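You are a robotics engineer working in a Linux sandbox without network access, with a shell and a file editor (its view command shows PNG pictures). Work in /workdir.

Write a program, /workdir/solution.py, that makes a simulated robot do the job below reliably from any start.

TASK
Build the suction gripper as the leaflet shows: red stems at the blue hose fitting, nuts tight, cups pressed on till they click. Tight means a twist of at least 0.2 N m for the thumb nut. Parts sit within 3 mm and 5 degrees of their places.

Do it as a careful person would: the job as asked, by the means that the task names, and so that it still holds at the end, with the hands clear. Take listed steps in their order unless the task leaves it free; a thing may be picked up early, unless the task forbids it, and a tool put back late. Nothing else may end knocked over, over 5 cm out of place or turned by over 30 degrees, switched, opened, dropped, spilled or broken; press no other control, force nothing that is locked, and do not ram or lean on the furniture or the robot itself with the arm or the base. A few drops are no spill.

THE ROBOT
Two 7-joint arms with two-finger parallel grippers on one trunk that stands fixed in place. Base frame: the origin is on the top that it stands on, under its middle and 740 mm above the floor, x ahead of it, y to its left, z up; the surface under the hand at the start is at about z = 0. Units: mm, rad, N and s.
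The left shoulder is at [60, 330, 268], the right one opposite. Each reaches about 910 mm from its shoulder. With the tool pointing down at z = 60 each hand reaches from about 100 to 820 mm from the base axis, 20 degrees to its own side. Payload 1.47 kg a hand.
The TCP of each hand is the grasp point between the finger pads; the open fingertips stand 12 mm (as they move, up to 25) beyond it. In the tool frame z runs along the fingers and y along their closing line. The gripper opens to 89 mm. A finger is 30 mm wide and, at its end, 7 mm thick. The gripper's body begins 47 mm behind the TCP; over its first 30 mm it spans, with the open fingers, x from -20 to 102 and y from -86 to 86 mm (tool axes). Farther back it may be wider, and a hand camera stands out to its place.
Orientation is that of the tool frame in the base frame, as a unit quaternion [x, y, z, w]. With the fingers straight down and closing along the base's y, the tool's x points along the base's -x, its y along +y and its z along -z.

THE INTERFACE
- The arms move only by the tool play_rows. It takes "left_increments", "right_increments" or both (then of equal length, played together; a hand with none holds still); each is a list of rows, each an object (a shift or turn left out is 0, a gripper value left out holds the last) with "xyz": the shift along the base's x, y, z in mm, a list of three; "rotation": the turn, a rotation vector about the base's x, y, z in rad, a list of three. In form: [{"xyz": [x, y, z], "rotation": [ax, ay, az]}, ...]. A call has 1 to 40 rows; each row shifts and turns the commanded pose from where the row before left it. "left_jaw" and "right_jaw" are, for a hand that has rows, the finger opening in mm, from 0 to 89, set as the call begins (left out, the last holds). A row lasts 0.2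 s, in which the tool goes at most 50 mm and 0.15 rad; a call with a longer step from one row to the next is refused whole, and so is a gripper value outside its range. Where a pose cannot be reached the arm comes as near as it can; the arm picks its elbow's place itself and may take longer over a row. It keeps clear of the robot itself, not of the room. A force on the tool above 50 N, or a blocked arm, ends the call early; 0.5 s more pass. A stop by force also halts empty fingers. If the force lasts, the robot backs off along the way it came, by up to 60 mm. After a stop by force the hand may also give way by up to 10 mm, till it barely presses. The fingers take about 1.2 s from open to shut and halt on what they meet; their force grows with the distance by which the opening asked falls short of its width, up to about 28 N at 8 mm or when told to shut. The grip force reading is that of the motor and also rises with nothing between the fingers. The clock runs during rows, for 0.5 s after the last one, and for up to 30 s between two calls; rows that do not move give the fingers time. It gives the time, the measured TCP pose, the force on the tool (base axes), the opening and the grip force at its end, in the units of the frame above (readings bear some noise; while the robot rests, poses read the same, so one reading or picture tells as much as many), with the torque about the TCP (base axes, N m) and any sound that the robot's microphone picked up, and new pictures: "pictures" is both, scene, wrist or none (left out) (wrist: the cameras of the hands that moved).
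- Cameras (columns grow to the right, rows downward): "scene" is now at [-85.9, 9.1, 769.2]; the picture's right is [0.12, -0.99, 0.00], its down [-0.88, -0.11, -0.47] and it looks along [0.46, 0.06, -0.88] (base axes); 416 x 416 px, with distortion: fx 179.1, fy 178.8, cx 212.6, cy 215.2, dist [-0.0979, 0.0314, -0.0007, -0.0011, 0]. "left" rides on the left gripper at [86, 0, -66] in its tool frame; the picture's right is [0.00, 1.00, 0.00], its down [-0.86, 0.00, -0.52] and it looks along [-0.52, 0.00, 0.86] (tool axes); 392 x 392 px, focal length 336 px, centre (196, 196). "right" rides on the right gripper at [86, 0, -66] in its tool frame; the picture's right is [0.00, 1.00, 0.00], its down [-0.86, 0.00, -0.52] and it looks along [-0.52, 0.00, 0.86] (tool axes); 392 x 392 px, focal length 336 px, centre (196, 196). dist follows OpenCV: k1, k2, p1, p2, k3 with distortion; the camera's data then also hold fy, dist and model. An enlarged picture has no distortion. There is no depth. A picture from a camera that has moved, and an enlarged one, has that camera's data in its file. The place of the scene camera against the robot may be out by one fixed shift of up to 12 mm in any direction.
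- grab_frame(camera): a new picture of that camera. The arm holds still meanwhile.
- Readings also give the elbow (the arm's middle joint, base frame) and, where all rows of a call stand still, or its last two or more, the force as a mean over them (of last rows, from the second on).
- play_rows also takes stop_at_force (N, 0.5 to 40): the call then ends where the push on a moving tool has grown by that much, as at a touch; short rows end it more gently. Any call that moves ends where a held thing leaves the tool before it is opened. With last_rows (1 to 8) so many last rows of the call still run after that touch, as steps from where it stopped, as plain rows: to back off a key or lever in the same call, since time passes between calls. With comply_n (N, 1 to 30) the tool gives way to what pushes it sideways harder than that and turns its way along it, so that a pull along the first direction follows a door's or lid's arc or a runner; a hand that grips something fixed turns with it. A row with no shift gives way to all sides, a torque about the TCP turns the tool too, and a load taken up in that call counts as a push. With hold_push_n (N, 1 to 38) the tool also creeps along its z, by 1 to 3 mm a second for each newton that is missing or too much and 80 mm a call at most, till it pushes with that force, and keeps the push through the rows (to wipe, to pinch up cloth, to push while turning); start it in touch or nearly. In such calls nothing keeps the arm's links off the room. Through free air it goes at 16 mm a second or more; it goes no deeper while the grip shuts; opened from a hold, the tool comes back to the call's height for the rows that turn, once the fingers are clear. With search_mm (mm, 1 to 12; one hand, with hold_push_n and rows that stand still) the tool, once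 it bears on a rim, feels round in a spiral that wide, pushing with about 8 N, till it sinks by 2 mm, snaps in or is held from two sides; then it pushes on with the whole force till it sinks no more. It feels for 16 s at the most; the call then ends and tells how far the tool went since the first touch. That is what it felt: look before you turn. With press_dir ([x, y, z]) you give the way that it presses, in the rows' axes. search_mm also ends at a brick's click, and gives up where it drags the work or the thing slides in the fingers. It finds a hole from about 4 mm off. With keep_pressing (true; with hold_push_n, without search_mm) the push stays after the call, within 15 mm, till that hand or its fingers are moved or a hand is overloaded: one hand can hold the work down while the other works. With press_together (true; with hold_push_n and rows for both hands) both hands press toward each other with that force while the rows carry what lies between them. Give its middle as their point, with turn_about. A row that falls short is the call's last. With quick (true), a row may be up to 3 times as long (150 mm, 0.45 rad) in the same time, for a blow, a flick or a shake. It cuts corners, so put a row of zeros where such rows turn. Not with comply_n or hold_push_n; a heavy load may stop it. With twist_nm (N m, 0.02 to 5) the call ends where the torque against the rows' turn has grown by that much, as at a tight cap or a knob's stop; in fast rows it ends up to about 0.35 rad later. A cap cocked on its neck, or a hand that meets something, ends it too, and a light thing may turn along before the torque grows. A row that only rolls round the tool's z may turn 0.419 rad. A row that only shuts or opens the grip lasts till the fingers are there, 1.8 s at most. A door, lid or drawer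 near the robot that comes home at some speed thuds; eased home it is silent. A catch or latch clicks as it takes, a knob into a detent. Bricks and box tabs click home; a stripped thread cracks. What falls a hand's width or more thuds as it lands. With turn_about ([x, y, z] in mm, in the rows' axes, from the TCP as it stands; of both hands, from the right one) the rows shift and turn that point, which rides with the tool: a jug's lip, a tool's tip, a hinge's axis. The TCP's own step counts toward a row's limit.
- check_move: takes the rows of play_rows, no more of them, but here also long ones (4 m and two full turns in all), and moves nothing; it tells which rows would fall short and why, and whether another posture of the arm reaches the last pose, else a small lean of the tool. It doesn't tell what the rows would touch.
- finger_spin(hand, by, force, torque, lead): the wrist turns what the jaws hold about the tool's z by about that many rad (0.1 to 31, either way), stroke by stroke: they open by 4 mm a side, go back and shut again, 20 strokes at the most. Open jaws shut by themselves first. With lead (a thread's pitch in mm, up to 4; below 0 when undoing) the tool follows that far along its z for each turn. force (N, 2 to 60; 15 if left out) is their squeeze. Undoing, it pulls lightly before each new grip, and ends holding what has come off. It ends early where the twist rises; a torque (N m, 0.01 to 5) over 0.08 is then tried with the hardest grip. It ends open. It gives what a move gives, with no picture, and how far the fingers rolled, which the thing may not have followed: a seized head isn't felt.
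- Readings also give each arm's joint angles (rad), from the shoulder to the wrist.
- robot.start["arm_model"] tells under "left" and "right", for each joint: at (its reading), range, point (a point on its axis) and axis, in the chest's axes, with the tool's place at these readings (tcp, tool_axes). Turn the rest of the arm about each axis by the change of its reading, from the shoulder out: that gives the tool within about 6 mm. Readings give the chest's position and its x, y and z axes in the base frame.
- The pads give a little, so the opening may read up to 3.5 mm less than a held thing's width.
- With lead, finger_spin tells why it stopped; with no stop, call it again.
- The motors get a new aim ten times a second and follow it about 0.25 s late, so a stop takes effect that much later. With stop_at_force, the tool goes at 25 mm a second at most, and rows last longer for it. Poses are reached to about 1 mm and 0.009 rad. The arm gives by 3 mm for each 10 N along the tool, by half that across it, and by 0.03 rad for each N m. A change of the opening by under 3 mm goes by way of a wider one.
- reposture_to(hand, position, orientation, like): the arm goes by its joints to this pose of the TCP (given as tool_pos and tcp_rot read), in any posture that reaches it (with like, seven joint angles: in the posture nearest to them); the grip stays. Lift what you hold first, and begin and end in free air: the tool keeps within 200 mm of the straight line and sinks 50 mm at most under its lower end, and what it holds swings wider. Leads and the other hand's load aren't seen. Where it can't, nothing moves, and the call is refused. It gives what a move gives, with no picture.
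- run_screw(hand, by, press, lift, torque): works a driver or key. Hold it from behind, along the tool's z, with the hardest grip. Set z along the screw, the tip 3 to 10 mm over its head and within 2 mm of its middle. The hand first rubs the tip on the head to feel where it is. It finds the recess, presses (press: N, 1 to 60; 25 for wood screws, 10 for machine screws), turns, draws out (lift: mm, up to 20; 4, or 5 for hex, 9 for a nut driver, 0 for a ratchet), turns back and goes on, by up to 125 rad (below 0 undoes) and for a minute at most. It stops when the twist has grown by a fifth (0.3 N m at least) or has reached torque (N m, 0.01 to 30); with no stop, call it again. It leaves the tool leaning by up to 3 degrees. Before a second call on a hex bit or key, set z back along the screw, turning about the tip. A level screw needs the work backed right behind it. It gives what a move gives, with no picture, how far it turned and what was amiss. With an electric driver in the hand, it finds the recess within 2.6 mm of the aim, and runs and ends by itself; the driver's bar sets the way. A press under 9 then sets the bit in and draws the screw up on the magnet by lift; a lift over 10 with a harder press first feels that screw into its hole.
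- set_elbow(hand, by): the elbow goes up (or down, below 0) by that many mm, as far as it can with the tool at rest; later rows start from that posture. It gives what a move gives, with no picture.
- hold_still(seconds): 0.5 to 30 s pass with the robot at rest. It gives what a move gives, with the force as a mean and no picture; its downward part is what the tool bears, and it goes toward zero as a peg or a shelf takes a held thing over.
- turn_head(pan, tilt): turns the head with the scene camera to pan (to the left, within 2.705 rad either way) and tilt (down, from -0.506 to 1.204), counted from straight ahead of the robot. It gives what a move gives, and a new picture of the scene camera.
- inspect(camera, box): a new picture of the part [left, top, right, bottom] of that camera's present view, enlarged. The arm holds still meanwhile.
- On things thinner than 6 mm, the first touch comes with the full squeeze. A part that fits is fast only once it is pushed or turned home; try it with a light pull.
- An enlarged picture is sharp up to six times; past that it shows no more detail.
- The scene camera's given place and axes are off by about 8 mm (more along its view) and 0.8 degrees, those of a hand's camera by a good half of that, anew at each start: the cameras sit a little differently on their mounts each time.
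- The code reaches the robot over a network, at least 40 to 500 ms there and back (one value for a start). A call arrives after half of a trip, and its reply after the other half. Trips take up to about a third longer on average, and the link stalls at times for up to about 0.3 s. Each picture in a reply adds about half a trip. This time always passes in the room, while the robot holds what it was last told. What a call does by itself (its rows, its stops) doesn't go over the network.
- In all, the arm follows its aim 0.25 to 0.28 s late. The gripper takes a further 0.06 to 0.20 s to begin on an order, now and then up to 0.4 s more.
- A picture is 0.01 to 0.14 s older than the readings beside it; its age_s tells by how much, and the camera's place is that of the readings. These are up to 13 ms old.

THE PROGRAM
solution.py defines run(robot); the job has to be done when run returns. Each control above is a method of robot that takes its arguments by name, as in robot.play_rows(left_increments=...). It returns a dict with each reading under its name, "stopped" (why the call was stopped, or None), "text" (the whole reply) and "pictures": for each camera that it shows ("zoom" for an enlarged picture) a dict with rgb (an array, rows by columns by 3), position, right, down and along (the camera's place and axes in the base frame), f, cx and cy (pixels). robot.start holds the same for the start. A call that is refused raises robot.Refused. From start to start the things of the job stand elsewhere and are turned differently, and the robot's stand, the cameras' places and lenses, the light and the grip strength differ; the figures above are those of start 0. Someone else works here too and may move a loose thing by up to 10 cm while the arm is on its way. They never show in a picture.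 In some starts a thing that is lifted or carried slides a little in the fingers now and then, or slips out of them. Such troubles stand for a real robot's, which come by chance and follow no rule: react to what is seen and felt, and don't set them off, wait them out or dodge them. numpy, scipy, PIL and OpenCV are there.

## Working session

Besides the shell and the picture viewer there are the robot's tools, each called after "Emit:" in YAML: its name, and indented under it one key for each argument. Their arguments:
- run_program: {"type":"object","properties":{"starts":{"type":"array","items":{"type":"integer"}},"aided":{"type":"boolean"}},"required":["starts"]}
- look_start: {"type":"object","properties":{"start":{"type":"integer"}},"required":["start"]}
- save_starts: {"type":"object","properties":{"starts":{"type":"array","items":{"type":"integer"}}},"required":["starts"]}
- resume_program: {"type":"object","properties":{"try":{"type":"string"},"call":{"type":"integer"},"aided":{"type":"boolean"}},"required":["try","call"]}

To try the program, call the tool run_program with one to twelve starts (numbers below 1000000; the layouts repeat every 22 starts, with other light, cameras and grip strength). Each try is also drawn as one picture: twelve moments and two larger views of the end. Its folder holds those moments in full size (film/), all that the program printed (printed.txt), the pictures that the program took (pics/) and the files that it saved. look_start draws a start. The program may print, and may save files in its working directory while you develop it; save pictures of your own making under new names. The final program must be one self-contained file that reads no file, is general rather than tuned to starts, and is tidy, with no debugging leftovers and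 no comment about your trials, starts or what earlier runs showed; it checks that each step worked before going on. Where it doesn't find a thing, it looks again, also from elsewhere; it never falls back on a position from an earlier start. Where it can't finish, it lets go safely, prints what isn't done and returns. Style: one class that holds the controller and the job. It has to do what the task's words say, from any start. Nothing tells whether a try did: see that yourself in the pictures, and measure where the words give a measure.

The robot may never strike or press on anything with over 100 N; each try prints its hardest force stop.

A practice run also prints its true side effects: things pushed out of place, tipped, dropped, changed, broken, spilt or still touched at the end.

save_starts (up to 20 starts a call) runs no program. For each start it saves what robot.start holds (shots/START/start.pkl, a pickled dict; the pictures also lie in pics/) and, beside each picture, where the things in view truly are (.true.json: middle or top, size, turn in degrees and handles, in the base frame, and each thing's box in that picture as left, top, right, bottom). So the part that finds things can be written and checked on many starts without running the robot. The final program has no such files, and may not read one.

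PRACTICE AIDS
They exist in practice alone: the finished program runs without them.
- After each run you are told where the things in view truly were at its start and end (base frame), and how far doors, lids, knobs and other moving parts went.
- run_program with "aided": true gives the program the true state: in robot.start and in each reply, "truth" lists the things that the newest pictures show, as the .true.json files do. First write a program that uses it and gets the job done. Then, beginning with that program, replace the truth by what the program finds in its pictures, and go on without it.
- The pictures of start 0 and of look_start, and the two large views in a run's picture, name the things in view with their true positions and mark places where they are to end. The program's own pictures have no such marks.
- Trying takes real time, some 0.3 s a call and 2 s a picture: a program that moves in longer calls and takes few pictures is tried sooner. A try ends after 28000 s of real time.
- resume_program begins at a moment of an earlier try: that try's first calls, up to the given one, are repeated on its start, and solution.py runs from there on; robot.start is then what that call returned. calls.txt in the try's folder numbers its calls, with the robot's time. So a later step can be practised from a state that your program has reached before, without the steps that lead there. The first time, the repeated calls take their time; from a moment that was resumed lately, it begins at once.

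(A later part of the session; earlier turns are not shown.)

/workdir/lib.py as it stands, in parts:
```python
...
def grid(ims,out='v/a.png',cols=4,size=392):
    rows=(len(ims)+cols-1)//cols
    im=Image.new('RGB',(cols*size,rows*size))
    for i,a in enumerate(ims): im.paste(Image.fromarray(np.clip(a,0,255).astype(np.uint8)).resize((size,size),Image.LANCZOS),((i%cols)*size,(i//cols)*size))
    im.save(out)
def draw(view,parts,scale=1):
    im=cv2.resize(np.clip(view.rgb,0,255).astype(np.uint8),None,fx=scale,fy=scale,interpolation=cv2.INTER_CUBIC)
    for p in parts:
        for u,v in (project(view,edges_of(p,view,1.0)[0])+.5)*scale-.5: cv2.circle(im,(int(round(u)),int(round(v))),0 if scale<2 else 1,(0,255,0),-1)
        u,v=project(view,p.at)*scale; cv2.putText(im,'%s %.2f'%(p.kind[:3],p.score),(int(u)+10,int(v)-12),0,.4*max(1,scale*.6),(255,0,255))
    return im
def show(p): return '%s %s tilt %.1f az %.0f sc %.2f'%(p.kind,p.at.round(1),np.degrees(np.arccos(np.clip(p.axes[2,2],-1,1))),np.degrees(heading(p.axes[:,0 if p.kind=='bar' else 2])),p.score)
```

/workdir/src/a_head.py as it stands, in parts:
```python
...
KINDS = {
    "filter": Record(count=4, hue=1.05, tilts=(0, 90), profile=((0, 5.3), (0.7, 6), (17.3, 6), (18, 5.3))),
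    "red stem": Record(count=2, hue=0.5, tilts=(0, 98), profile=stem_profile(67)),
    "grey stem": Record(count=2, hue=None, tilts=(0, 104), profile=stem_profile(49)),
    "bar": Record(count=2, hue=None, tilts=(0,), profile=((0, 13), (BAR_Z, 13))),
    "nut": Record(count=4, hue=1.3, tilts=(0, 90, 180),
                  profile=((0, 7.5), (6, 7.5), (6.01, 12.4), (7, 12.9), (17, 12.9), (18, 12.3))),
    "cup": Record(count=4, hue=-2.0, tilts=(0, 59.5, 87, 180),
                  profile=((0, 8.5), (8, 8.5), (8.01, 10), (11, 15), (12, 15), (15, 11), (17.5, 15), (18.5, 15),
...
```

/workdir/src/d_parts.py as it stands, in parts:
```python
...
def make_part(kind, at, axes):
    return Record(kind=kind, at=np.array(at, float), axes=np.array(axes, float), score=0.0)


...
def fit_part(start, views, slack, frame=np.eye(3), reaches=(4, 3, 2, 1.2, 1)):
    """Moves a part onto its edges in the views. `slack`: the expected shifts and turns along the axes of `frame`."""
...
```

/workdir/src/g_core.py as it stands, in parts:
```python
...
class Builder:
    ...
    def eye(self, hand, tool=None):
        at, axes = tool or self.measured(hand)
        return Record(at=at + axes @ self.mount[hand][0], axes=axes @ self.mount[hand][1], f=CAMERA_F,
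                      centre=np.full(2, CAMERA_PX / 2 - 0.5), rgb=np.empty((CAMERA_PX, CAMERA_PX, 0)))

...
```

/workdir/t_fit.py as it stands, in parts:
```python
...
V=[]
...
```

```bash
cd /workdir && cat src/f_room.py src/g_core.py x_survey.py t_fit.py
```

```text
# ---------------------------------------------------------------------------- room for the hand
# A tool pose is (x, y, z, yaw, pitch), see tool_axes. Obstacles are clouds of points.
def axes_of(pose):
    return tool_axes(pose[3], pose[4])


def backed_off(pose, distance):
    return np.r_[pose[:3] - distance * axes_of(pose)[:, 2], pose[3:]]


def fingertip(width):
    """How far the fingertips stand beyond the TCP at this opening."""
    return np.sqrt(55.0 ** 2 - (width / 2 - 9.0) ** 2) - 29.7


def hand_boxes(shut, opened):
    """The hand as boxes (low and high corners, tool frame, y >= 0) while it moves between two openings."""
    inner, outer, tip = shut / 2, opened / 2, fingertip(min(max(shut, 18.0), opened))
    return np.array([[[-16, inner, -15], [16, outer + 7.5, tip]],
                     [[-10, inner, -20], [10, outer + 14.5, tip - 11]],
                     [[-16, inner - 2, -47], [16, outer + 20, -10]],
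                     [[-8, 0, -47], [8, outer + 36, -25]],
                     [[-8, 0, -75], [8, min(outer + 53, 87), -38]],
                     [[-29, 0, -85], [29, 55, -44]],
                     [[-40, 0, -175], [40, 56, -85]],
                     [[-59, 0, -123], [-30, 20, -80]],
                     [[70, 0, -103], [110, 17, -57]],
                     [[30, 0, -130], [85, 10, -80]],
                     [[-52, 0, -300], [52, 52, -175]]], float)


def box_corners(boxes):
    return np.array([[b[i, 0], s * b[1, 1], b[k, 2]] for b in boxes for i in (0, 1) for s in (-1, 1) for k in (0, 1)])


def gaps(boxes, pose, points):
    """For each box of the hand, its distance to the nearest point."""
    q = (points - pose[:3]) @ axes_of(pose)
    q[:, 1] = np.abs(q[:, 1])
    q = q[(np.abs(q[:, 0]) < 170) & (q[:, 1] < 150) & (q[:, 2] < 130) & (q[:, 2] > -360)]
    if not len(q):
        return np.full(len(boxes), 60.0)
    outside = np.maximum(boxes[:, None, 0] - q, q - boxes[:, None, 1])
    return (np.linalg.norm(np.maximum(outside, 0), axis=2) + np.minimum(outside.max(2), 0)).min(1)


def lowest(boxes, pose):
    return pose[2] + (box_corners(boxes) @ axes_of(pose)[2]).min()


def block_points(pose, half_x, half_y, heights, spacing, x=0.0, y=0.0):
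    """The top of a block at the last height, and its outline at the others."""
    gx, gy = np.meshgrid(np.linspace(-half_x, half_x, int(2 * half_x / spacing) + 2),
                         np.linspace(-half_y, half_y, int(2 * half_y / spacing) + 2))
    rim = (np.abs(gx) == half_x) | (np.abs(gy) == half_y)
    layers = [on_floor_plan(pose, x + gx[rim], y + gy[rim], z) for z in heights[:-1]]
    return np.vstack(layers + [on_floor_plan(pose, x + gx.ravel(), y + gy.ravel(), heights[-1])])


def tube_points(start, end, radius, spacing):
    start, end = np.asarray(start, float), np.asarray(end, float)
    across = cross_axes(unit(end - start))
    angles = np.linspace(0, 2 * np.pi, max(8, int(2 * np.pi * radius / spacing)), endpoint=False)
    ring = radius * np.c_[np.cos(angles), np.sin(angles)] @ across
    line = np.linspace(start, end, int(np.linalg.norm(end - start) / spacing) + 2)
    return np.vstack([(line[:, None] + ring).reshape(-1, 3), end + ring / 2, end])


def cross_axes(axis):
    first = unit(np.cross(axis, UP if abs(axis[2]) < 0.9 else [1.0, 0.0, 0.0]))
    return np.array([first, np.cross(axis, first)])


def fixed_points(manifold, leaflet):
    """The manifold, the leaflet with the wall behind it, and the robot's own feet and mast."""
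    clouds = [block_points(manifold, *PLATE_HALF, (27, 38, PLATE_Z), 7), block_points(manifold, 60, 60, (8, 12), 8),
              tube_points(*on_floor_plan(manifold, np.array([110, 144]), 0, 38), 10, 6)]
    for i, j in CORNERS:
        foot = on_floor_plan(manifold, i * STUD_X, j * ROW_Y, PLATE_Z)
        clouds += [tube_points(foot, foot + UP * SPACER, 6.5, 5), tube_points(foot, foot + UP * STUD, 3, 5)]
    x, y = [g.ravel() for g in np.meshgrid(np.linspace(-1, 1, 41), np.linspace(-1, 1, 31))]
    clouds.append(on_floor_plan(leaflet, (1 + x) * LEAFLET_DEPTH, y * LEAFLET_HALF, (1 - np.abs(x)) * LEAFLET_Z))
    back = on_floor_plan(leaflet, 2 * LEAFLET_DEPTH, 0, 0)
    square = manifold[2] + np.pi / 2 * np.sign(np.sin(leaflet[2] - manifold[2]))
    y, z = [g.ravel() for g in np.meshgrid(np.arange(-900, 901, 25), np.arange(0, 751, 25))]
    clouds.append(on_floor_plan((*back[:2], square), 0, y, z))
    for shoulder in SHOULDER.values():
        foot = shoulder * [1, 1, 0]
        clouds += [tube_points(foot, foot + UP * 10, 66, 9), tube_points(foot, foot + UP * 330, 56, 14)]
    clouds += [tube_points([0, 0, 0], [0, 0, 12], 48, 9), tube_points([-10, 0, 0], [-10, 0, 760], 36, 14)]
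    return np.vstack(clouds)


def wrist_place(hand, pose):
    along = axes_of(pose)[:, 2]
    out = pose[:3] - 247 * along - SHOULDER[hand]
    return SHOULDER[hand] + out - 76 * unit(out - (out @ along) * along)


def wrist_roll(hand, pose):
    """How far the last joint is from the middle of its range, with the elbow straight up."""
    return wrap(pose[3] - heading(pose[:3] - 150 * axes_of(pose)[:, 2] - SHOULDER[hand]) + np.pi)


def strain(hand, pose):
    """0 for an easy pose of the arm, 1 at the edge of what it can do."""
    out = wrist_place(hand, pose) - SHOULDER[hand]
    span = np.linalg.norm(out)
    return max(0.0, (span - 560) / 72, (260 - span) / 115, (150 - np.hypot(*out[:2])) / 90,
               (abs(wrist_roll(hand, pose)) - 2.1) / 0.7)


def eased(start, end, step):
    """Poses from start to end, slow at both ends, no more than `step` mm or 0.14 rad apart."""
    span = max(np.linalg.norm(end[:3] - start[:3]) / step, np.linalg.norm(end[3:] - start[3:]) / 0.14)
    if span < 0.4:
        return [end]
    count = int(np.ceil(span + 1.2))
    speed = np.minimum(1.0, 0.4 + 0.6 * np.minimum(np.arange(count), np.arange(count)[::-1]))
    return list(start + np.outer(np.cumsum(speed) / speed.sum(), end - start))


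class Unfinished(Exception):
    """The job cannot go on."""


class Builder:
    def __init__(self, robot):
        self.robot = robot
        self.readings = dict(robot.start)
        self.aim = {hand: self.measured(hand) for hand in SHOULDER}
        self.mount = {hand: (CAMERA_AT, CAMERA_AXES) for hand in SHOULDER}
        self.pairs = {hand: [] for hand in SHOULDER}
        self.held = {hand: None for hand in SHOULDER}
        self.scene_shift = np.zeros(3)
        self.manifold = self.leaflet = self.fixed = self.board = None
        self.loose, self.fitted = [], {}

    # ------------------------------------------------------------------------ readings and rows
    def call(self, control, **arguments):
        reply = getattr(self.robot, control)(**arguments)
        self.readings.update(reply)
        return reply

    def measured(self, hand):
        return (np.array(self.readings[hand + "_tool_pos"], float),
                Rotation.from_quat(self.readings[hand + "_tcp_rot"]).as_matrix())

    def width(self, hand):
        return self.readings[hand + "_grip_width"]

    def pose(self, hand):
        """The aim as a tool pose, its yaw counted on from the last joint's reading."""
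        at, axes = self.aim[hand]
        yaw = heading(axes[:, 1]) - np.pi / 2
        pose = np.r_[at, yaw, np.arctan2(-axes[:, 2] @ level(yaw), -axes[2, 2])]
        joint = self.readings[hand + "_joint angles"][6] * (1 if hand == "left" else -1)
        nominal = heading(at - SHOULDER[hand]) - np.pi + joint
        pose[3] = nominal + wrap(yaw - nominal)
        return pose

    def follow(self, hand, poses, jaw=None, **options):
        """Plays the poses as rows. Returns why it stopped early, or None."""
        for first in range(0, len(poses), 40):
            at, axes = self.aim[hand]
            rows = []
            for pose in poses[first:first + 40]:
                shift, spin = np.round(pose[:3] - at, 1), np.round(rotvec(axes_of(pose) @ axes.T), 3)
                at, axes = at + shift, turn(spin) @ axes
                rows.append({"xyz": shift.tolist(), "rotation": spin.tolist()})
            if jaw is not None:
                options[hand + "_jaw"] = float(np.clip(jaw, 0, 89))
            stopped = self.call("play_rows", **{hand + "_increments": rows}, **options)["stopped"]
            self.aim[hand] = (at, axes)
            now, now_axes = self.measured(hand)
            if not stopped and (np.linalg.norm(now - at) > 12 or np.linalg.norm(rotvec(now_axes @ axes.T)) > 0.08):
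                stopped = "fell short"
            if stopped or "hold_push_n" in options:
                self.aim[hand] = (now, now_axes)
            if stopped:
                return stopped
        return None

    def glide(self, hand, goal, step=30.0, jaw=None, **options):
        start = self.pose(hand)
        goal = np.r_[goal[:3], start[3] + wrap(goal[3] - start[3]), goal[4]]
        return self.follow(hand, eased(start, goal, step), jaw, **options)

    def trust_readings(self, hand, share):
        """Draws the remembered aim towards the measured pose, so that the two don't drift apart."""
        (at, axes), (now, now_axes) = self.aim[hand], self.measured(hand)
        self.aim[hand] = (at + share * (now - at), turn(share * rotvec(now_axes @ axes.T)) @ axes)

    # ------------------------------------------------------------------------ getting about
    def obstacles(self, hand, but=()):
        other = OTHER[hand]
        at, axes = self.measured(other)
        elbow, wrist = np.array(self.readings[other + "_elbow"]), at - 247 * axes[:, 2]
        clouds = [self.fixed, tube_points(SHOULDER[other], elbow, 70, 25), tube_points(elbow, wrist, 65, 25),
                  tube_points(wrist, at, 75, 25), tube_points(at - 80 * axes[:, 2], at + axes @ [110, 0, -80], 30, 20)]
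        if self.board is not None:
            clouds.append(board_points(self.board))
        parts = self.loose + list(self.fitted.values())
        return np.vstack(clouds + [part_points(p) for p in parts if not any(p is q for q in but)])

    def boxes(self, hand, jaw=None):
        width = self.width(hand)
        boxes = hand_boxes(*sorted((width, width if jaw is None else jaw)))
        if self.held[hand] is not None:
            points = part_points(self.held[hand])
            points[:, 1] = np.abs(points[:, 1])
            boxes = np.vstack([boxes, [[points.min(0) * [1, 0, 1], points.max(0)]]])
        return boxes

    def route(self, hand, goal, jaw=None):
        """Rows up, across and down to the goal, as low as is safe, that keep the last joint within its range."""
        start, shoulder = self.pose(hand), SHOULDER[hand]
        bearing = [heading(pose[:3] - shoulder) for pose in (start, goal)]
        goal = goal.copy()
        goal[3] += 2 * np.pi * np.round((bearing[1] - np.pi + wrist_roll(hand, goal) - goal[3]) / (2 * np.pi))
        radius = [np.linalg.norm((pose[:3] - shoulder)[:2]) for pose in (start, goal)]
        boxes, points = self.boxes(hand, jaw), self.obstacles(hand)
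        least = min(12.0, *[gaps(boxes, pose, points).min() - 1 for pose in (start, goal)])
        step = 45.0 if self.held[hand] is None else 32.0
        near = np.linalg.norm(goal[:2] - start[:2]) < 40
        floor = 0 if near else 85 - min(lowest(boxes, pose) - pose[2] for pose in (start, goal))
        best = None
        for height in (0, 150, 185, 225, 270, 330, 400):
            for bend in (0.0, 1.0):
                ends = [np.r_[p[:2], max(p[2], floor, height, min(start[2], goal[2])), p[3:]] for p in (start, goal)]
                length = np.hypot(radius[1] - radius[0], max(radius) * (bearing[1] - bearing[0]))
                spin = np.linalg.norm(ends[1][3:] - ends[0][3:])
                span = 1.03 * max(np.hypot(length, ends[1][2] - ends[0][2]) / step, spin / 0.14)
                across = []
                for t, *_ in eased(np.zeros(5), np.eye(5)[0], 1 / max(span, 0.1)):
                    pose = ends[0] + t * (ends[1] - ends[0])
                    arc = shoulder + np.interp(t, (0, 1), radius) * level(np.interp(t, (0, 1), bearing))
                    pose[:2] += bend * (arc[:2] - pose[:2])
                    across.append(pose)
                path = [p for a, b in ((start, ends[0]), (ends[1], goal)) for p in
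                        (across if a is ends[1] else []) + (eased(a, b, step) if abs(a[2] - b[2]) > 1 else [])]
                hardest = max(strain(hand, pose) for pose in path)
                if hardest > max(1.0, strain(hand, start) + 0.05, strain(hand, goal) + 0.05):
                    continue
                room = min(gaps(boxes, pose, points).min() for pose in path)
                if room >= least:
                    return path
                if room > 2 and (best is None or room > best[0]):
                    best = (room, path)

    def travel(self, hand, goal, jaw=None):
        self.make_room(OTHER[hand], goal)
        path = self.route(hand, goal, jaw)
        if path is None or self.follow(hand, path, jaw):
            return False
        self.trust_readings(hand, 0.5)
        return True

    def make_room(self, hand, goal):
        """Parks this hand away from the manifold and from where the other arm is going."""
        busy = np.vstack([np.linspace(SHOULDER[OTHER[hand]], goal[:3], 8)[:, :2], self.manifold[:2]])

        def distance(pose):
            arm = np.linspace(SHOULDER[hand], pose[:3], 4)[2:, :2]
            return min(np.linalg.norm(busy[:, None] - arm, axis=2).min(), 380.0)

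        start = self.pose(hand)
        if distance(start) >= 330:
            return
        roll = np.clip(wrist_roll(hand, start), -2.0, 2.0)
        spots = [np.r_[(SHOULDER[hand] + r * level(a))[:2], 320.0, a - np.pi + roll, 0.0]
                 for r in (300, 400) for a in np.arange(-1.8, 1.81, 0.15)]
        spots.sort(key=lambda pose: 0.1 * np.linalg.norm(pose[:2] - start[:2]) - distance(pose))
        points = self.obstacles(hand)
        for spot in spots:
            if distance(spot) < distance(start) + 25:
                return
            path = gaps(self.boxes(hand), spot, points).min() > 35 and self.route(hand, spot)
            if path:
                self.follow(hand, path)
                return

    # ------------------------------------------------------------------------ cameras
    def stated_tool(self, picture):
        view = make_view(picture)
        axes = view.axes @ CAMERA_AXES.T
        return view.at - axes @ CAMERA_AT, axes

    def hand_view(self, hand, picture):
        """The picture with its camera's true place: the stated one, tied to the readings and the measured mount."""
        at, axes = self.stated_tool(picture)
        pairs = self.pairs[hand]
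        if pairs:
            tilt = turn(np.mean([rotvec(read[1] @ stated[1].T) for read, stated in pairs], 0))
            at, axes = tilt @ at + np.mean([read[0] - tilt @ stated[0] for read, stated in pairs], 0), tilt @ axes
        view = make_view(picture, at + axes @ self.mount[hand][0], axes @ self.mount[hand][1])
        view.tool, view.width = (at, axes), self.width(hand)
        return view

    def picture(self, camera, eye=None, place=None, radius=None):
        """A new picture; with a place, enlarged to that radius round it as seen from `eye`."""
        if place is None:
            return self.call("grab_frame", camera=camera)["pictures"][camera]
        size = eye.rgb.shape[0]
        half = int(np.clip(eye.f * radius / np.linalg.norm(place - eye.at), size / 12, size / 2))
        u, v = np.clip(np.round(project(eye, place)), half, size - half).astype(int).tolist()
        return self.call("inspect", camera=camera, box=[u - half, v - half, u + half, v + half])["pictures"]["zoom"]

    def eye(self, hand, tool=None):
        at, axes = tool or self.measured(hand)
        return Record(at=at + axes @ self.mount[hand][0], axes=axes @ self.mount[hand][1], f=CAMERA_F,
                      centre=np.full(2, CAMERA_PX / 2 - 0.5), rgb=np.empty((CAMERA_PX, CAMERA_PX, 0)))

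    def look(self, hand, place=None, radius=None):
        return self.hand_view(hand, self.picture(hand, self.eye(hand), place, radius))

    def look_from_head(self, place=None, radius=None):
        view = make_view(self.picture("scene", self.head, place, radius))
        view.at = view.at + self.scene_shift
        return view

    # ------------------------------------------------------------------------ finding the work
    def find_bench(self):
        pan, tilt = self.readings["head pan, tilt"]
        picture = self.robot.start["pictures"]["scene"]
        for turned in (0.0, 0.3, -0.3, None):
            self.head = make_view(picture)
            self.manifold = find_manifold(self.head, np.array([330.0, 0.0]), 340)
            self.leaflet = None if self.manifold is None else find_leaflet(self.head, self.manifold)
            if self.leaflet is not None:
                self.fixed = fixed_points(self.manifold, self.leaflet)
                return
            if turned is None:
                raise Unfinished("the manifold and its leaflet were not found")
            for hand, side in (("left", 1), ("right", -1)):
                self.glide(hand, self.pose(hand) + [-20, side * 40, 30, 0, 0])
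            picture = self.call("turn_head", pan=pan + turned, tilt=tilt)["pictures"]["scene"]

    def calibrate(self, hand):
        """Measures where the camera sits on the hand, and the manifold's pose, from views of the four ports."""
        manifold, shots = self.manifold, []
        way = -1 if wrist_roll(hand, self.pose(hand)) > 0 else 1
        plan = [(0, 0, 215, -2.0), (-60, 0, 165, -2.0), (60, 0, 165, -1.4), (0, 0, 100, -0.5), (-40, -40, 190, 0.6),
                (40, 0, 120, 1.6), (0, 0, 200, 1.0), (-50, 0, 140, 0.0), (50, 0, 140, -1.0)]
        for x, y, height, roll in plan:
            at = on_floor_plan(manifold, x, y, PLATE_Z + height)
            pose = np.r_[at, heading(at - SHOULDER[hand]) - np.pi + way * roll, 0.0]
            if strain(hand, pose) > 0.9 or not self.travel(hand, pose, 89):
                continue
            self.call("hold_still", seconds=0.5)
            picture = self.picture(hand, self.eye(hand), np.r_[manifold[:2], PLATE_Z], 75 if shots else 110)
            self.pairs[hand].append((self.measured(hand), self.stated_tool(picture)))
            view = self.hand_view(hand, picture)
            seen = find_ports(view, manifold)
            rims = {} if seen is None else {k: rim_centre(view, p) for k, p in enumerate(port_places(seen))}
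            rims = {k: unit((p - view.at) @ view.axes) for k, p in rims.items() if p is not None}
            if len(rims) >= 2:
                shots.append((picture, rims))
                manifold = seen
            if len(shots) >= 6:
                break
        if len(shots) < 4:
            raise Unfinished(f"the {hand} camera could not be measured on the manifold")
        sightings = [(*self.hand_view(hand, picture).tool, k, ray) for picture, rims in shots for k, ray in rims.items()]
        self.mount[hand], manifold, error = solve_mount(sightings, manifold)
        if error > 0.6:
            raise Unfinished(f"the views of the {hand} camera do not agree")
        return manifold, error

def part_points(p): return np.zeros((0,3))
def run(robot):
    import pickle
    np.set_printoptions(precision=3,suppress=True)
    b=Builder(robot); log=[]
    def keep(tag,v): log.append(dict(tag=tag,rgb=v.rgb.astype(np.uint8),at=v.at,axes=v.axes,f=v.f,centre=v.centre,tool=getattr(v,'tool',None),truth=b.readings.get('truth')))
    b.find_bench(); m0=b.manifold.copy()
    hands=sorted(SHOULDER,key=lambda h:np.linalg.norm(b.pose(h)[:2]-m0[:2]))
    for h in hands:
        m,e=b.calibrate(h); b.manifold=m
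        print(h,m,round(e,3),b.mount[h][0]-CAMERA_AT,rotvec(CAMERA_AXES.T@b.mount[h][1])*1000,b.readings['t'])
        s=1 if h=='left' else -1
        for x,y in ((200,-90),(380,-90),(380,100),(200,100)):
            T=on_floor_plan(m,s*x,y,0)
            for roll in (1.6,-1.6,0,1.0,-1.0):
                pose=np.r_[T[:2],200,heading(T-SHOULDER[h])-np.pi+roll*np.sign(wrist_roll(h,b.pose(h))),0]
                if strain(h,pose)<.9 and gaps(b.boxes(h),pose,b.obstacles(h)).min()>20:
                    ok=b.travel(h,pose); keep('wrist',b.look(h))
                    if not ok: print('travel failed',pose,b.readings['stopped'])
                    break
    b.make_room(hands[1],np.r_[m[:2],100,0,0])
    v=b.look_from_head(np.r_[m[:2],PLATE_Z],170); keep('headm',v)
    s=find_ports(v,m0); print('head',m0,s)
    if s is not None: b.scene_shift=np.r_[m[:2]-s[:2],0]
    keep('head0',b.look_from_head())
    for x in (-360,0,360):
        for y in (-120,120):
            keep('head',b.look_from_head(on_floor_plan(m,x,y,0),215))
    pickle.dump(dict(log=log,m=m,leaflet=b.leaflet,mount=b.mount),open('survey.pkl','wb'))
from lib import *
A=[l for l in pickle.load(open('runs/003_start0/log.pkl','rb')) if l['tag']=='part']
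M={'right':([1.97,4.41,-7.33],[-4.7,.4,-1.0],[2.2,.4,-.6]),'left':([-.9,-2.4,1.4],[.8,12.2,-2],[-.5,-.3,0])}
V=[]
for l in A:
    v=make_view(l['pic']); R=v.axes@CAMERA_AXES.T; d,r,o=M[l['h']]
    V.append(make_view(l['pic'],v.at+R@d+o,v.axes@turn(np.array(r)/1000)))
ims=[]
for k,(kind,P) in enumerate((('red stem',[338,-53]),('nut',[270,-47]),('grey stem',[453,-208]),('cup',[456,315]),('filter',[379,403]))):
    vs=V[2*k:2*k+2]; t=time.time()
    ms=match(vs[0],kind,project(vs[0],np.r_[P,height_of(kind)/2]+[4,4,0]),60,0)
    print([show(m) for m in ms[:2]],round(time.time()-t,2)); t=time.time()
    p=fit_part(ms[0],vs,(9,9,9,.3,.3,.3)); print('   free',show(p),round(time.time()-t,2)); print('   rest',show(fit_part(ms[0],vs,RESTING)))
    ims+=[draw(v,[p],2) for v in vs]
grid([ims[i] for i in (1,3,4,5,6,7)],cols=3,size=520)
```

View /workdir/start0/pics/000_scene.png

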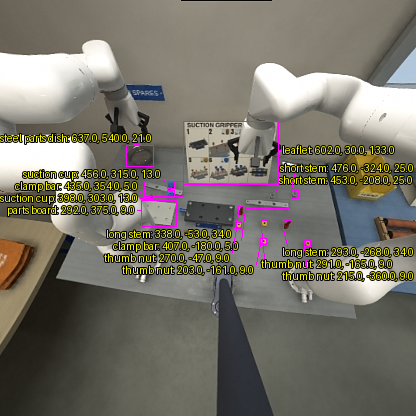

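```bash
cd /workdir && python t_fit.py && ls runs/003_start0 runs/002_start0/pics | head -50; nproc; free -g
```

```text
['red stem [338.9 -52.3  33.5] tilt 0.0 az 0 sc 0.76', 'red stem [361.9 -52.5   9.6] tilt 98.0 az 0 sc 0.37'] 0.04
   free red stem [338.8 -52.3  33.3] tilt 0.2 az -149 sc 0.95 0.03
   rest red stem [338.6 -52.2  33.5] tilt 0.0 az -136 sc 0.94
['nut [271.  -46.5   9. ] tilt 0.0 az 0 sc 0.79', 'nut [274.  -46.5   9. ] tilt 180.0 az 0 sc 0.79'] 0.04
   free nut [270.9 -46.5   8.7] tilt 0.8 az 8 sc 0.95 0.03
   rest nut [270.7 -46.5   9. ] tilt 0.0 az 3 sc 0.93
['grey stem [ 453.2 -207.3   24.5] tilt 0.0 az 0 sc 0.52', 'grey stem [ 462.9 -207.4    9.7] tilt 104.0 az 0 sc 0.24'] 0.04
   free grey stem [ 453.3 -207.1   24.3] tilt 0.1 az -87 sc 0.89 0.03
   rest grey stem [ 453.1 -207.1   24.5] tilt 0.0 az -115 sc 0.89
['cup [456.1 314.8  13. ] tilt 0.0 az 0 sc 0.58', 'cup [463.3 317.4  13.9] tilt 59.5 az -158 sc 0.55'] 0.08
   free cup [454.9 314.5  14.4] tilt 0.7 az 146 sc 0.61 0.04
   rest cup [457.2 315.1  13. ] tilt 0.0 az -165 sc 0.48
['filter [380.1 402.1   9. ] tilt 0.0 az 0 sc 0.76', 'filter [382.  402.1   6. ] tilt 90.0 az 0 sc 0.51'] 0.02
   free filter [380.4 402.2   8.6] tilt 4.1 az -178 sc 0.98 0.03
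   rest filter [380.4 402.2   9. ] tilt 0.0 az -175 sc 0.92
runs/002_start0/pics:
000_left.json
000_left.png
000_right.json
000_right.png
000_scene.json
000_scene.png
001_left.json
001_left.png
001_right.json
001_right.png
001_scene.json
001_scene.png
002_zoom.json
002_zoom.png
003_zoom.json
003_zoom.png
004_zoom.json
004_zoom.png
005_zoom.json
005_zoom.png
006_zoom.json
006_zoom.png
007_zoom.json
007_zoom.png
008_zoom.json
008_zoom.png

runs/003_start0:
calls.txt
film
film.png
log.pkl
pics
printed.txt
solution.py
2
               total        used        free      shared  buff/cache   available
Mem:               3           0           3           0           0           3
Swap:              0           0           0
```

View /workdir/v/a.png

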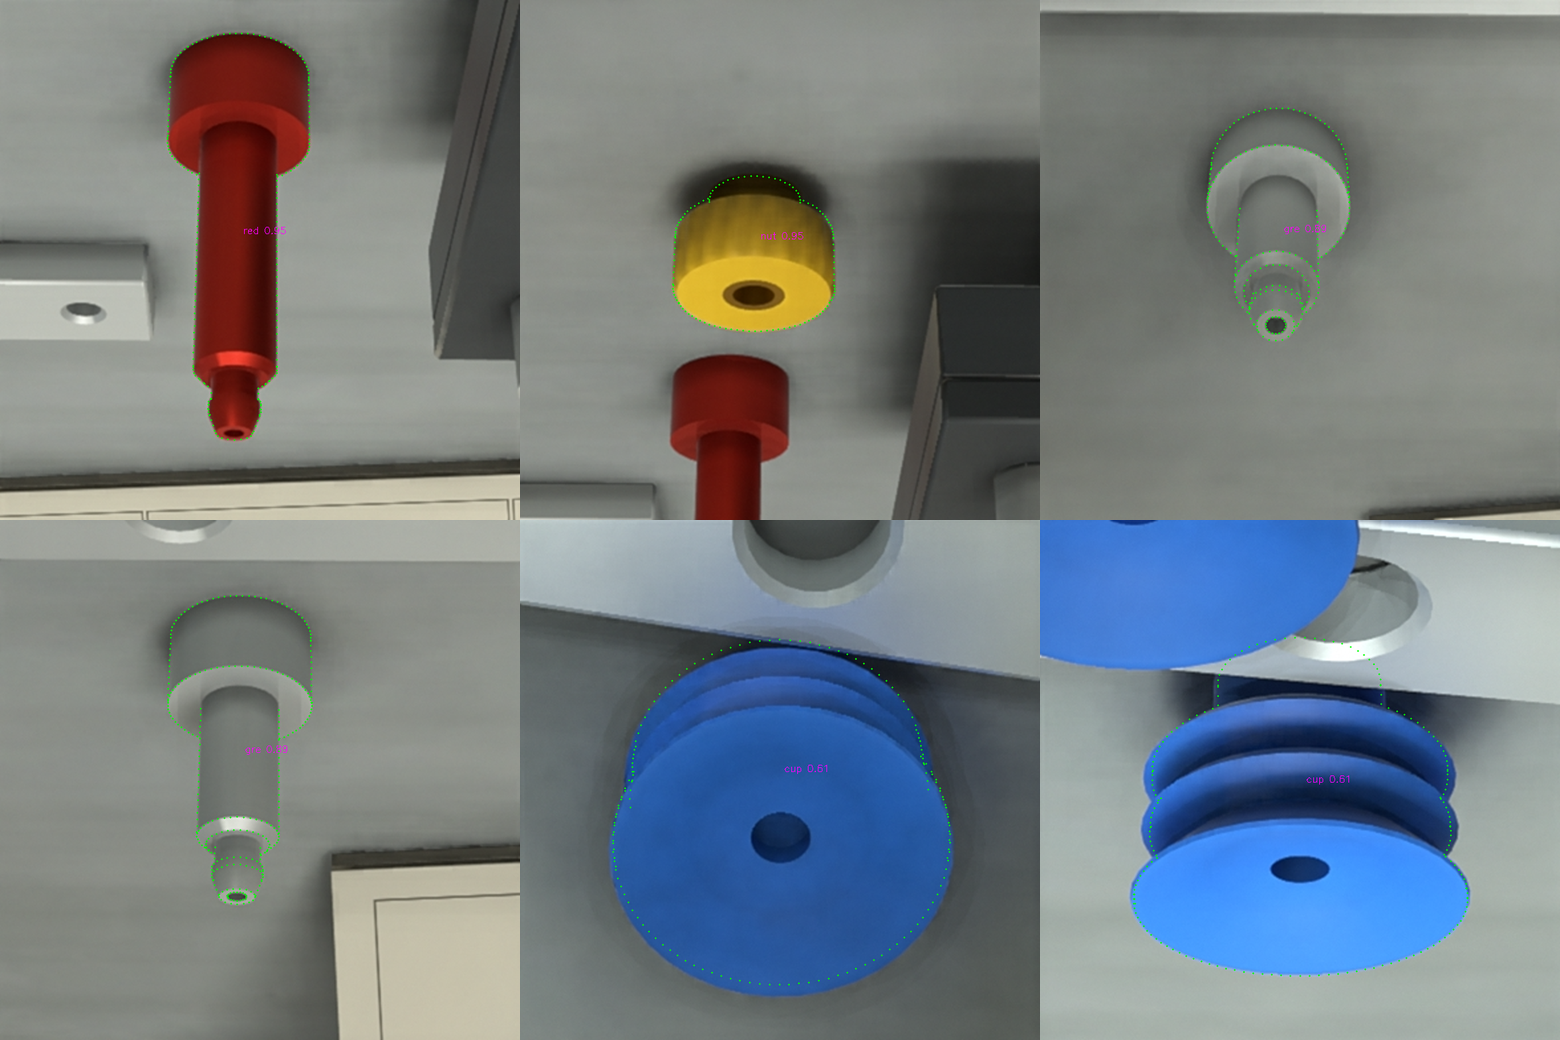

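```bash
cd /workdir && cat > t_cup.py <<'E'
exec(open('t_fit.py').read().split('ims=[]')[0])
from scipy.optimize import minimize
vs=V[6:8]
def prof(p):
    z1,z2,r1,r3,rn,w=p
    return ((0,rn),(z1-3.5,rn),(z1-3.49,11),(z1-w,r1),(z1+w,r1),((z1+z2)/2,11.5),(z2-w,r1),(z2+w,r1),((z2+26)/2-.3,11.5),(25.4,r3),(26,r3))
def cost(p):
    KINDS['cup'].profile=prof(p)
    q=fit_part(make_part('cup',[456,315,13],np.eye(3)),vs,(9,9,.3,.002,.002,1))
    cost.q=q
    return -q.score
r=minimize(cost,[12.5,19,15.6,16.7,8.7,.3],method='Nelder-Mead',options=dict(initial_simplex=np.array([12.5,19,15.6,16.7,8.7,.3])+np.vstack([np.zeros(6),np.diag([1.5,1.5,.5,.5,.6,.15])]),maxfev=400))
cost(r.x);print(r.x,r.fun,show(cost.q))
grid([draw(v,[cost.q],2) for v in vs],cols=2,size=780)
E
python t_cup.py; python - <<'E'
import json
for s in (4,6,9,11,14,16,17,19):
    import glob
    for f in glob.glob(f'/workdir/shots/{s}/pics/*scene.true.json'):
        t=json.load(open(f)); t=t if isinstance(t,list) else list(t.values())[0]
        for o in t:
            if 'cup' in o.get('name',''): print(s,{k:v for k,v in o.items() if k not in('box','name')})
E
```

```text
[11.96 18.31 15.97 16.82  8.82  0.32] -0.8866055694929253 cup [456.7 314.5  13.2] tilt 0.0 az 102 sc 0.89Traceback (most recent call last):
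  File "<stdin>", line 6, in <module>
TypeError: 'float' object is not iterable
```

View /workdir/v/a.png

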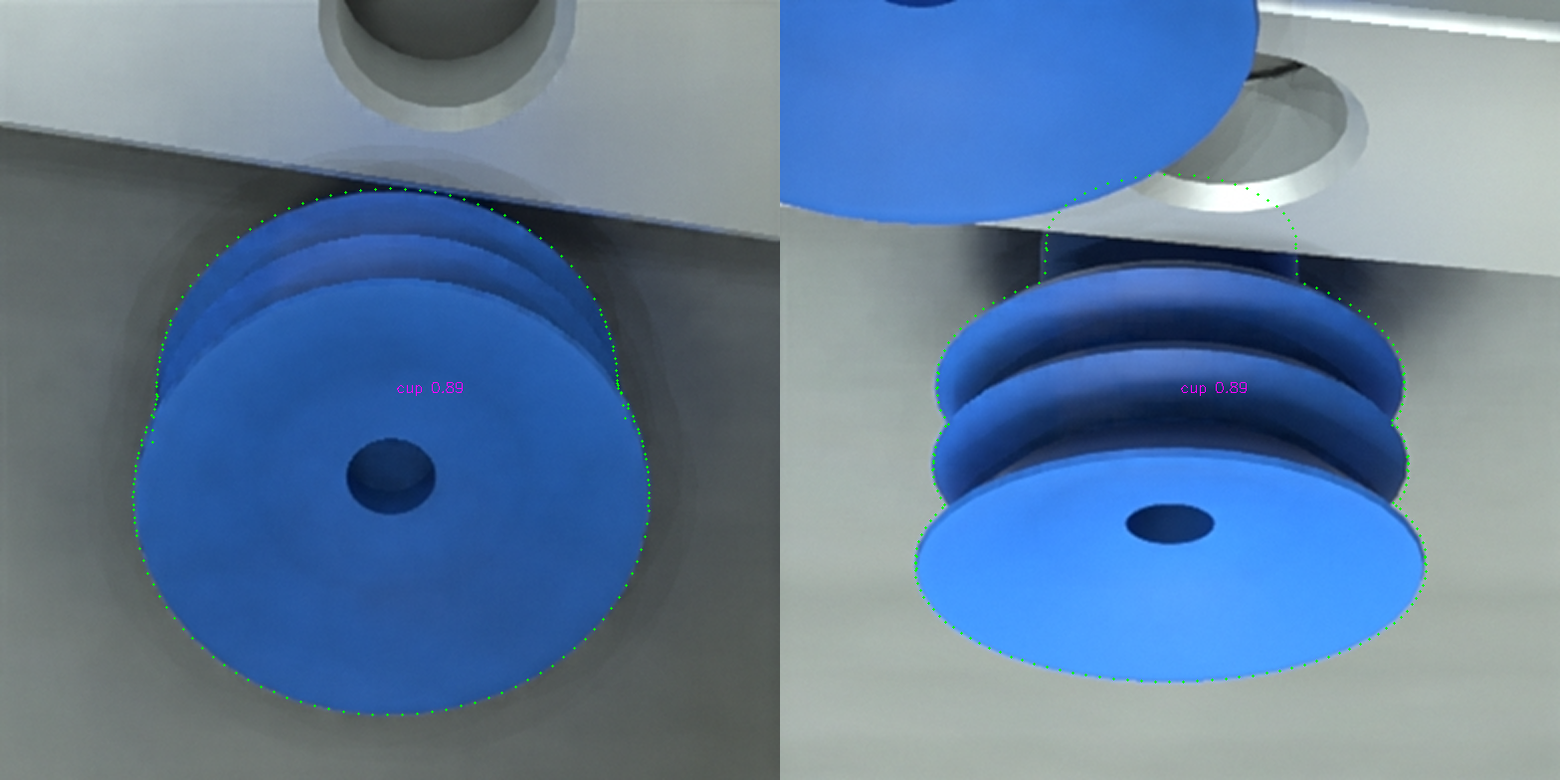

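```bash
cd /workdir && python - <<'E'
import re
s=open('src/a_head.py').read()
i=s.index('    "cup": Record(')
s=s[:i]+'''    "cup": Record(count=4, hue=-2.0, tilts=(0, 59.2, 86.7, 180),
                  profile=((0, 9), (8.5, 9), (8.51, 11), (11.7, 16), (12.3, 16), (15.1, 11.5), (18, 16), (18.6, 16),
                           (21.8, 11.5), (25.4, 16.8), (26, 16.8))),
}
'''
open('src/a_head.py','w').write(s)
E
sed -i '/^def part_points/d' x_survey.py
cat > t_v.py <<'E'
from lib import *
S=pickle.load(open('runs/007_start%s/survey.pkl'%sys.argv[1],'rb'))
print(S['m'],S['leaflet'])
for o in S['log'][-1]['truth']: print(o)
grid([l['rgb'] for l in S['log']],cols=4,size=392)
E
python t_v.py 4
```

```text
[ 302.12 -110.1     1.57] [509.98 -69.06   0.09]
{'name': 'dust filter', 'centre': [254.0, 353.0, 9.0], 'size': [12.0, 12.0, 18.0], 'yaw': 178.0, 'tilt': 0, 'foot_top_z': [0.0, 18.0]}
{'name': 'long stem', 'centre': [274.0, -474.0, 34.0], 'size': [24.0, 23.0, 67.0], 'yaw': 166.0, 'tilt': 0, 'foot_top_z': [0.0, 67.0]}
{'name': 'dust filter', 'centre': [263.0, 12.0, 9.0], 'size': [12.0, 12.0, 18.0], 'yaw': -113.0, 'tilt': 0, 'foot_top_z': [0.0, 18.0]}
{'name': 'long stem', 'centre': [142.0, -234.0, 34.0], 'size': [24.0, 23.0, 67.0], 'yaw': -25.0, 'tilt': 0, 'foot_top_z': [0.0, 67.0]}
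{'name': 'dust filter', 'centre': [139.0, -121.0, 9.0], 'size': [12.0, 12.0, 18.0], 'yaw': 17.0, 'tilt': 0, 'foot_top_z': [0.0, 18.0]}
{'name': 'short stem', 'centre': [231.0, -246.0, 25.0], 'size': [24.0, 23.0, 49.0], 'yaw': -77.0, 'tilt': 0, 'foot_top_z': [0.0, 49.0]}
{'name': 'dust filter', 'centre': [164.0, 63.0, 9.0], 'size': [12.0, 12.0, 18.0], 'yaw': 8.0, 'tilt': 0, 'foot_top_z': [0.0, 18.0]}
{'name': 'short stem', 'centre': [335.0, -466.0, 25.0], 'size': [24.0, 23.0, 49.0], 'yaw': 138.0, 'tilt': 0, 'foot_top_z': [0.0, 49.0]}
{'name': 'clamp bar', 'centre': [444.0, 151.0, 5.0], 'size': [216.0, 26.0, 10.0], 'yaw': -82.0, 'tilt': 0, 'foot_top_z': [0.0, 10.0]}
{'name': 'clamp bar', 'centre': [447.0, -320.0, 5.0], 'size': [216.0, 26.0, 10.0], 'yaw': -109.0, 'tilt': 0, 'foot_top_z': [0.0, 10.0]}
{'name': 'thumb nut', 'centre': [306.0, -251.0, 9.0], 'size': [26.0, 26.0, 18.0], 'yaw': -89.0, 'tilt': 0, 'foot_top_z': [0.0, 18.0]}
{'name': 'suction cup', 'centre': [360.0, 290.0, 13.0], 'size': [33.0, 32.0, 26.0], 'yaw': 58.0, 'tilt': 0, 'foot_top_z': [0.0, 26.0]}
{'name': 'thumb nut', 'centre': [352.0, -241.0, 9.0], 'size': [26.0, 26.0, 18.0], 'yaw': -104.0, 'tilt': 0, 'foot_top_z': [0.0, 18.0]}
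{'name': 'suction cup', 'centre': [404.0, 221.0, 13.0], 'size': [33.0, 32.0, 26.0], 'yaw': 176.0, 'tilt': 0, 'foot_top_z': [0.0, 26.0]}
{'name': 'thumb nut', 'centre': [209.0, -397.0, 9.0], 'size': [26.0, 26.0, 18.0], 'yaw': 121.0, 'tilt': 0, 'foot_top_z': [0.0, 18.0]}
{'name': 'suction cup', 'centre': [473.0, 125.0, 15.0], 'size': [33.0, 32.0, 26.0], 'yaw': 92.0, 'tilt': 72, 'foot_top_z': [-7.0, 37.0]}
```

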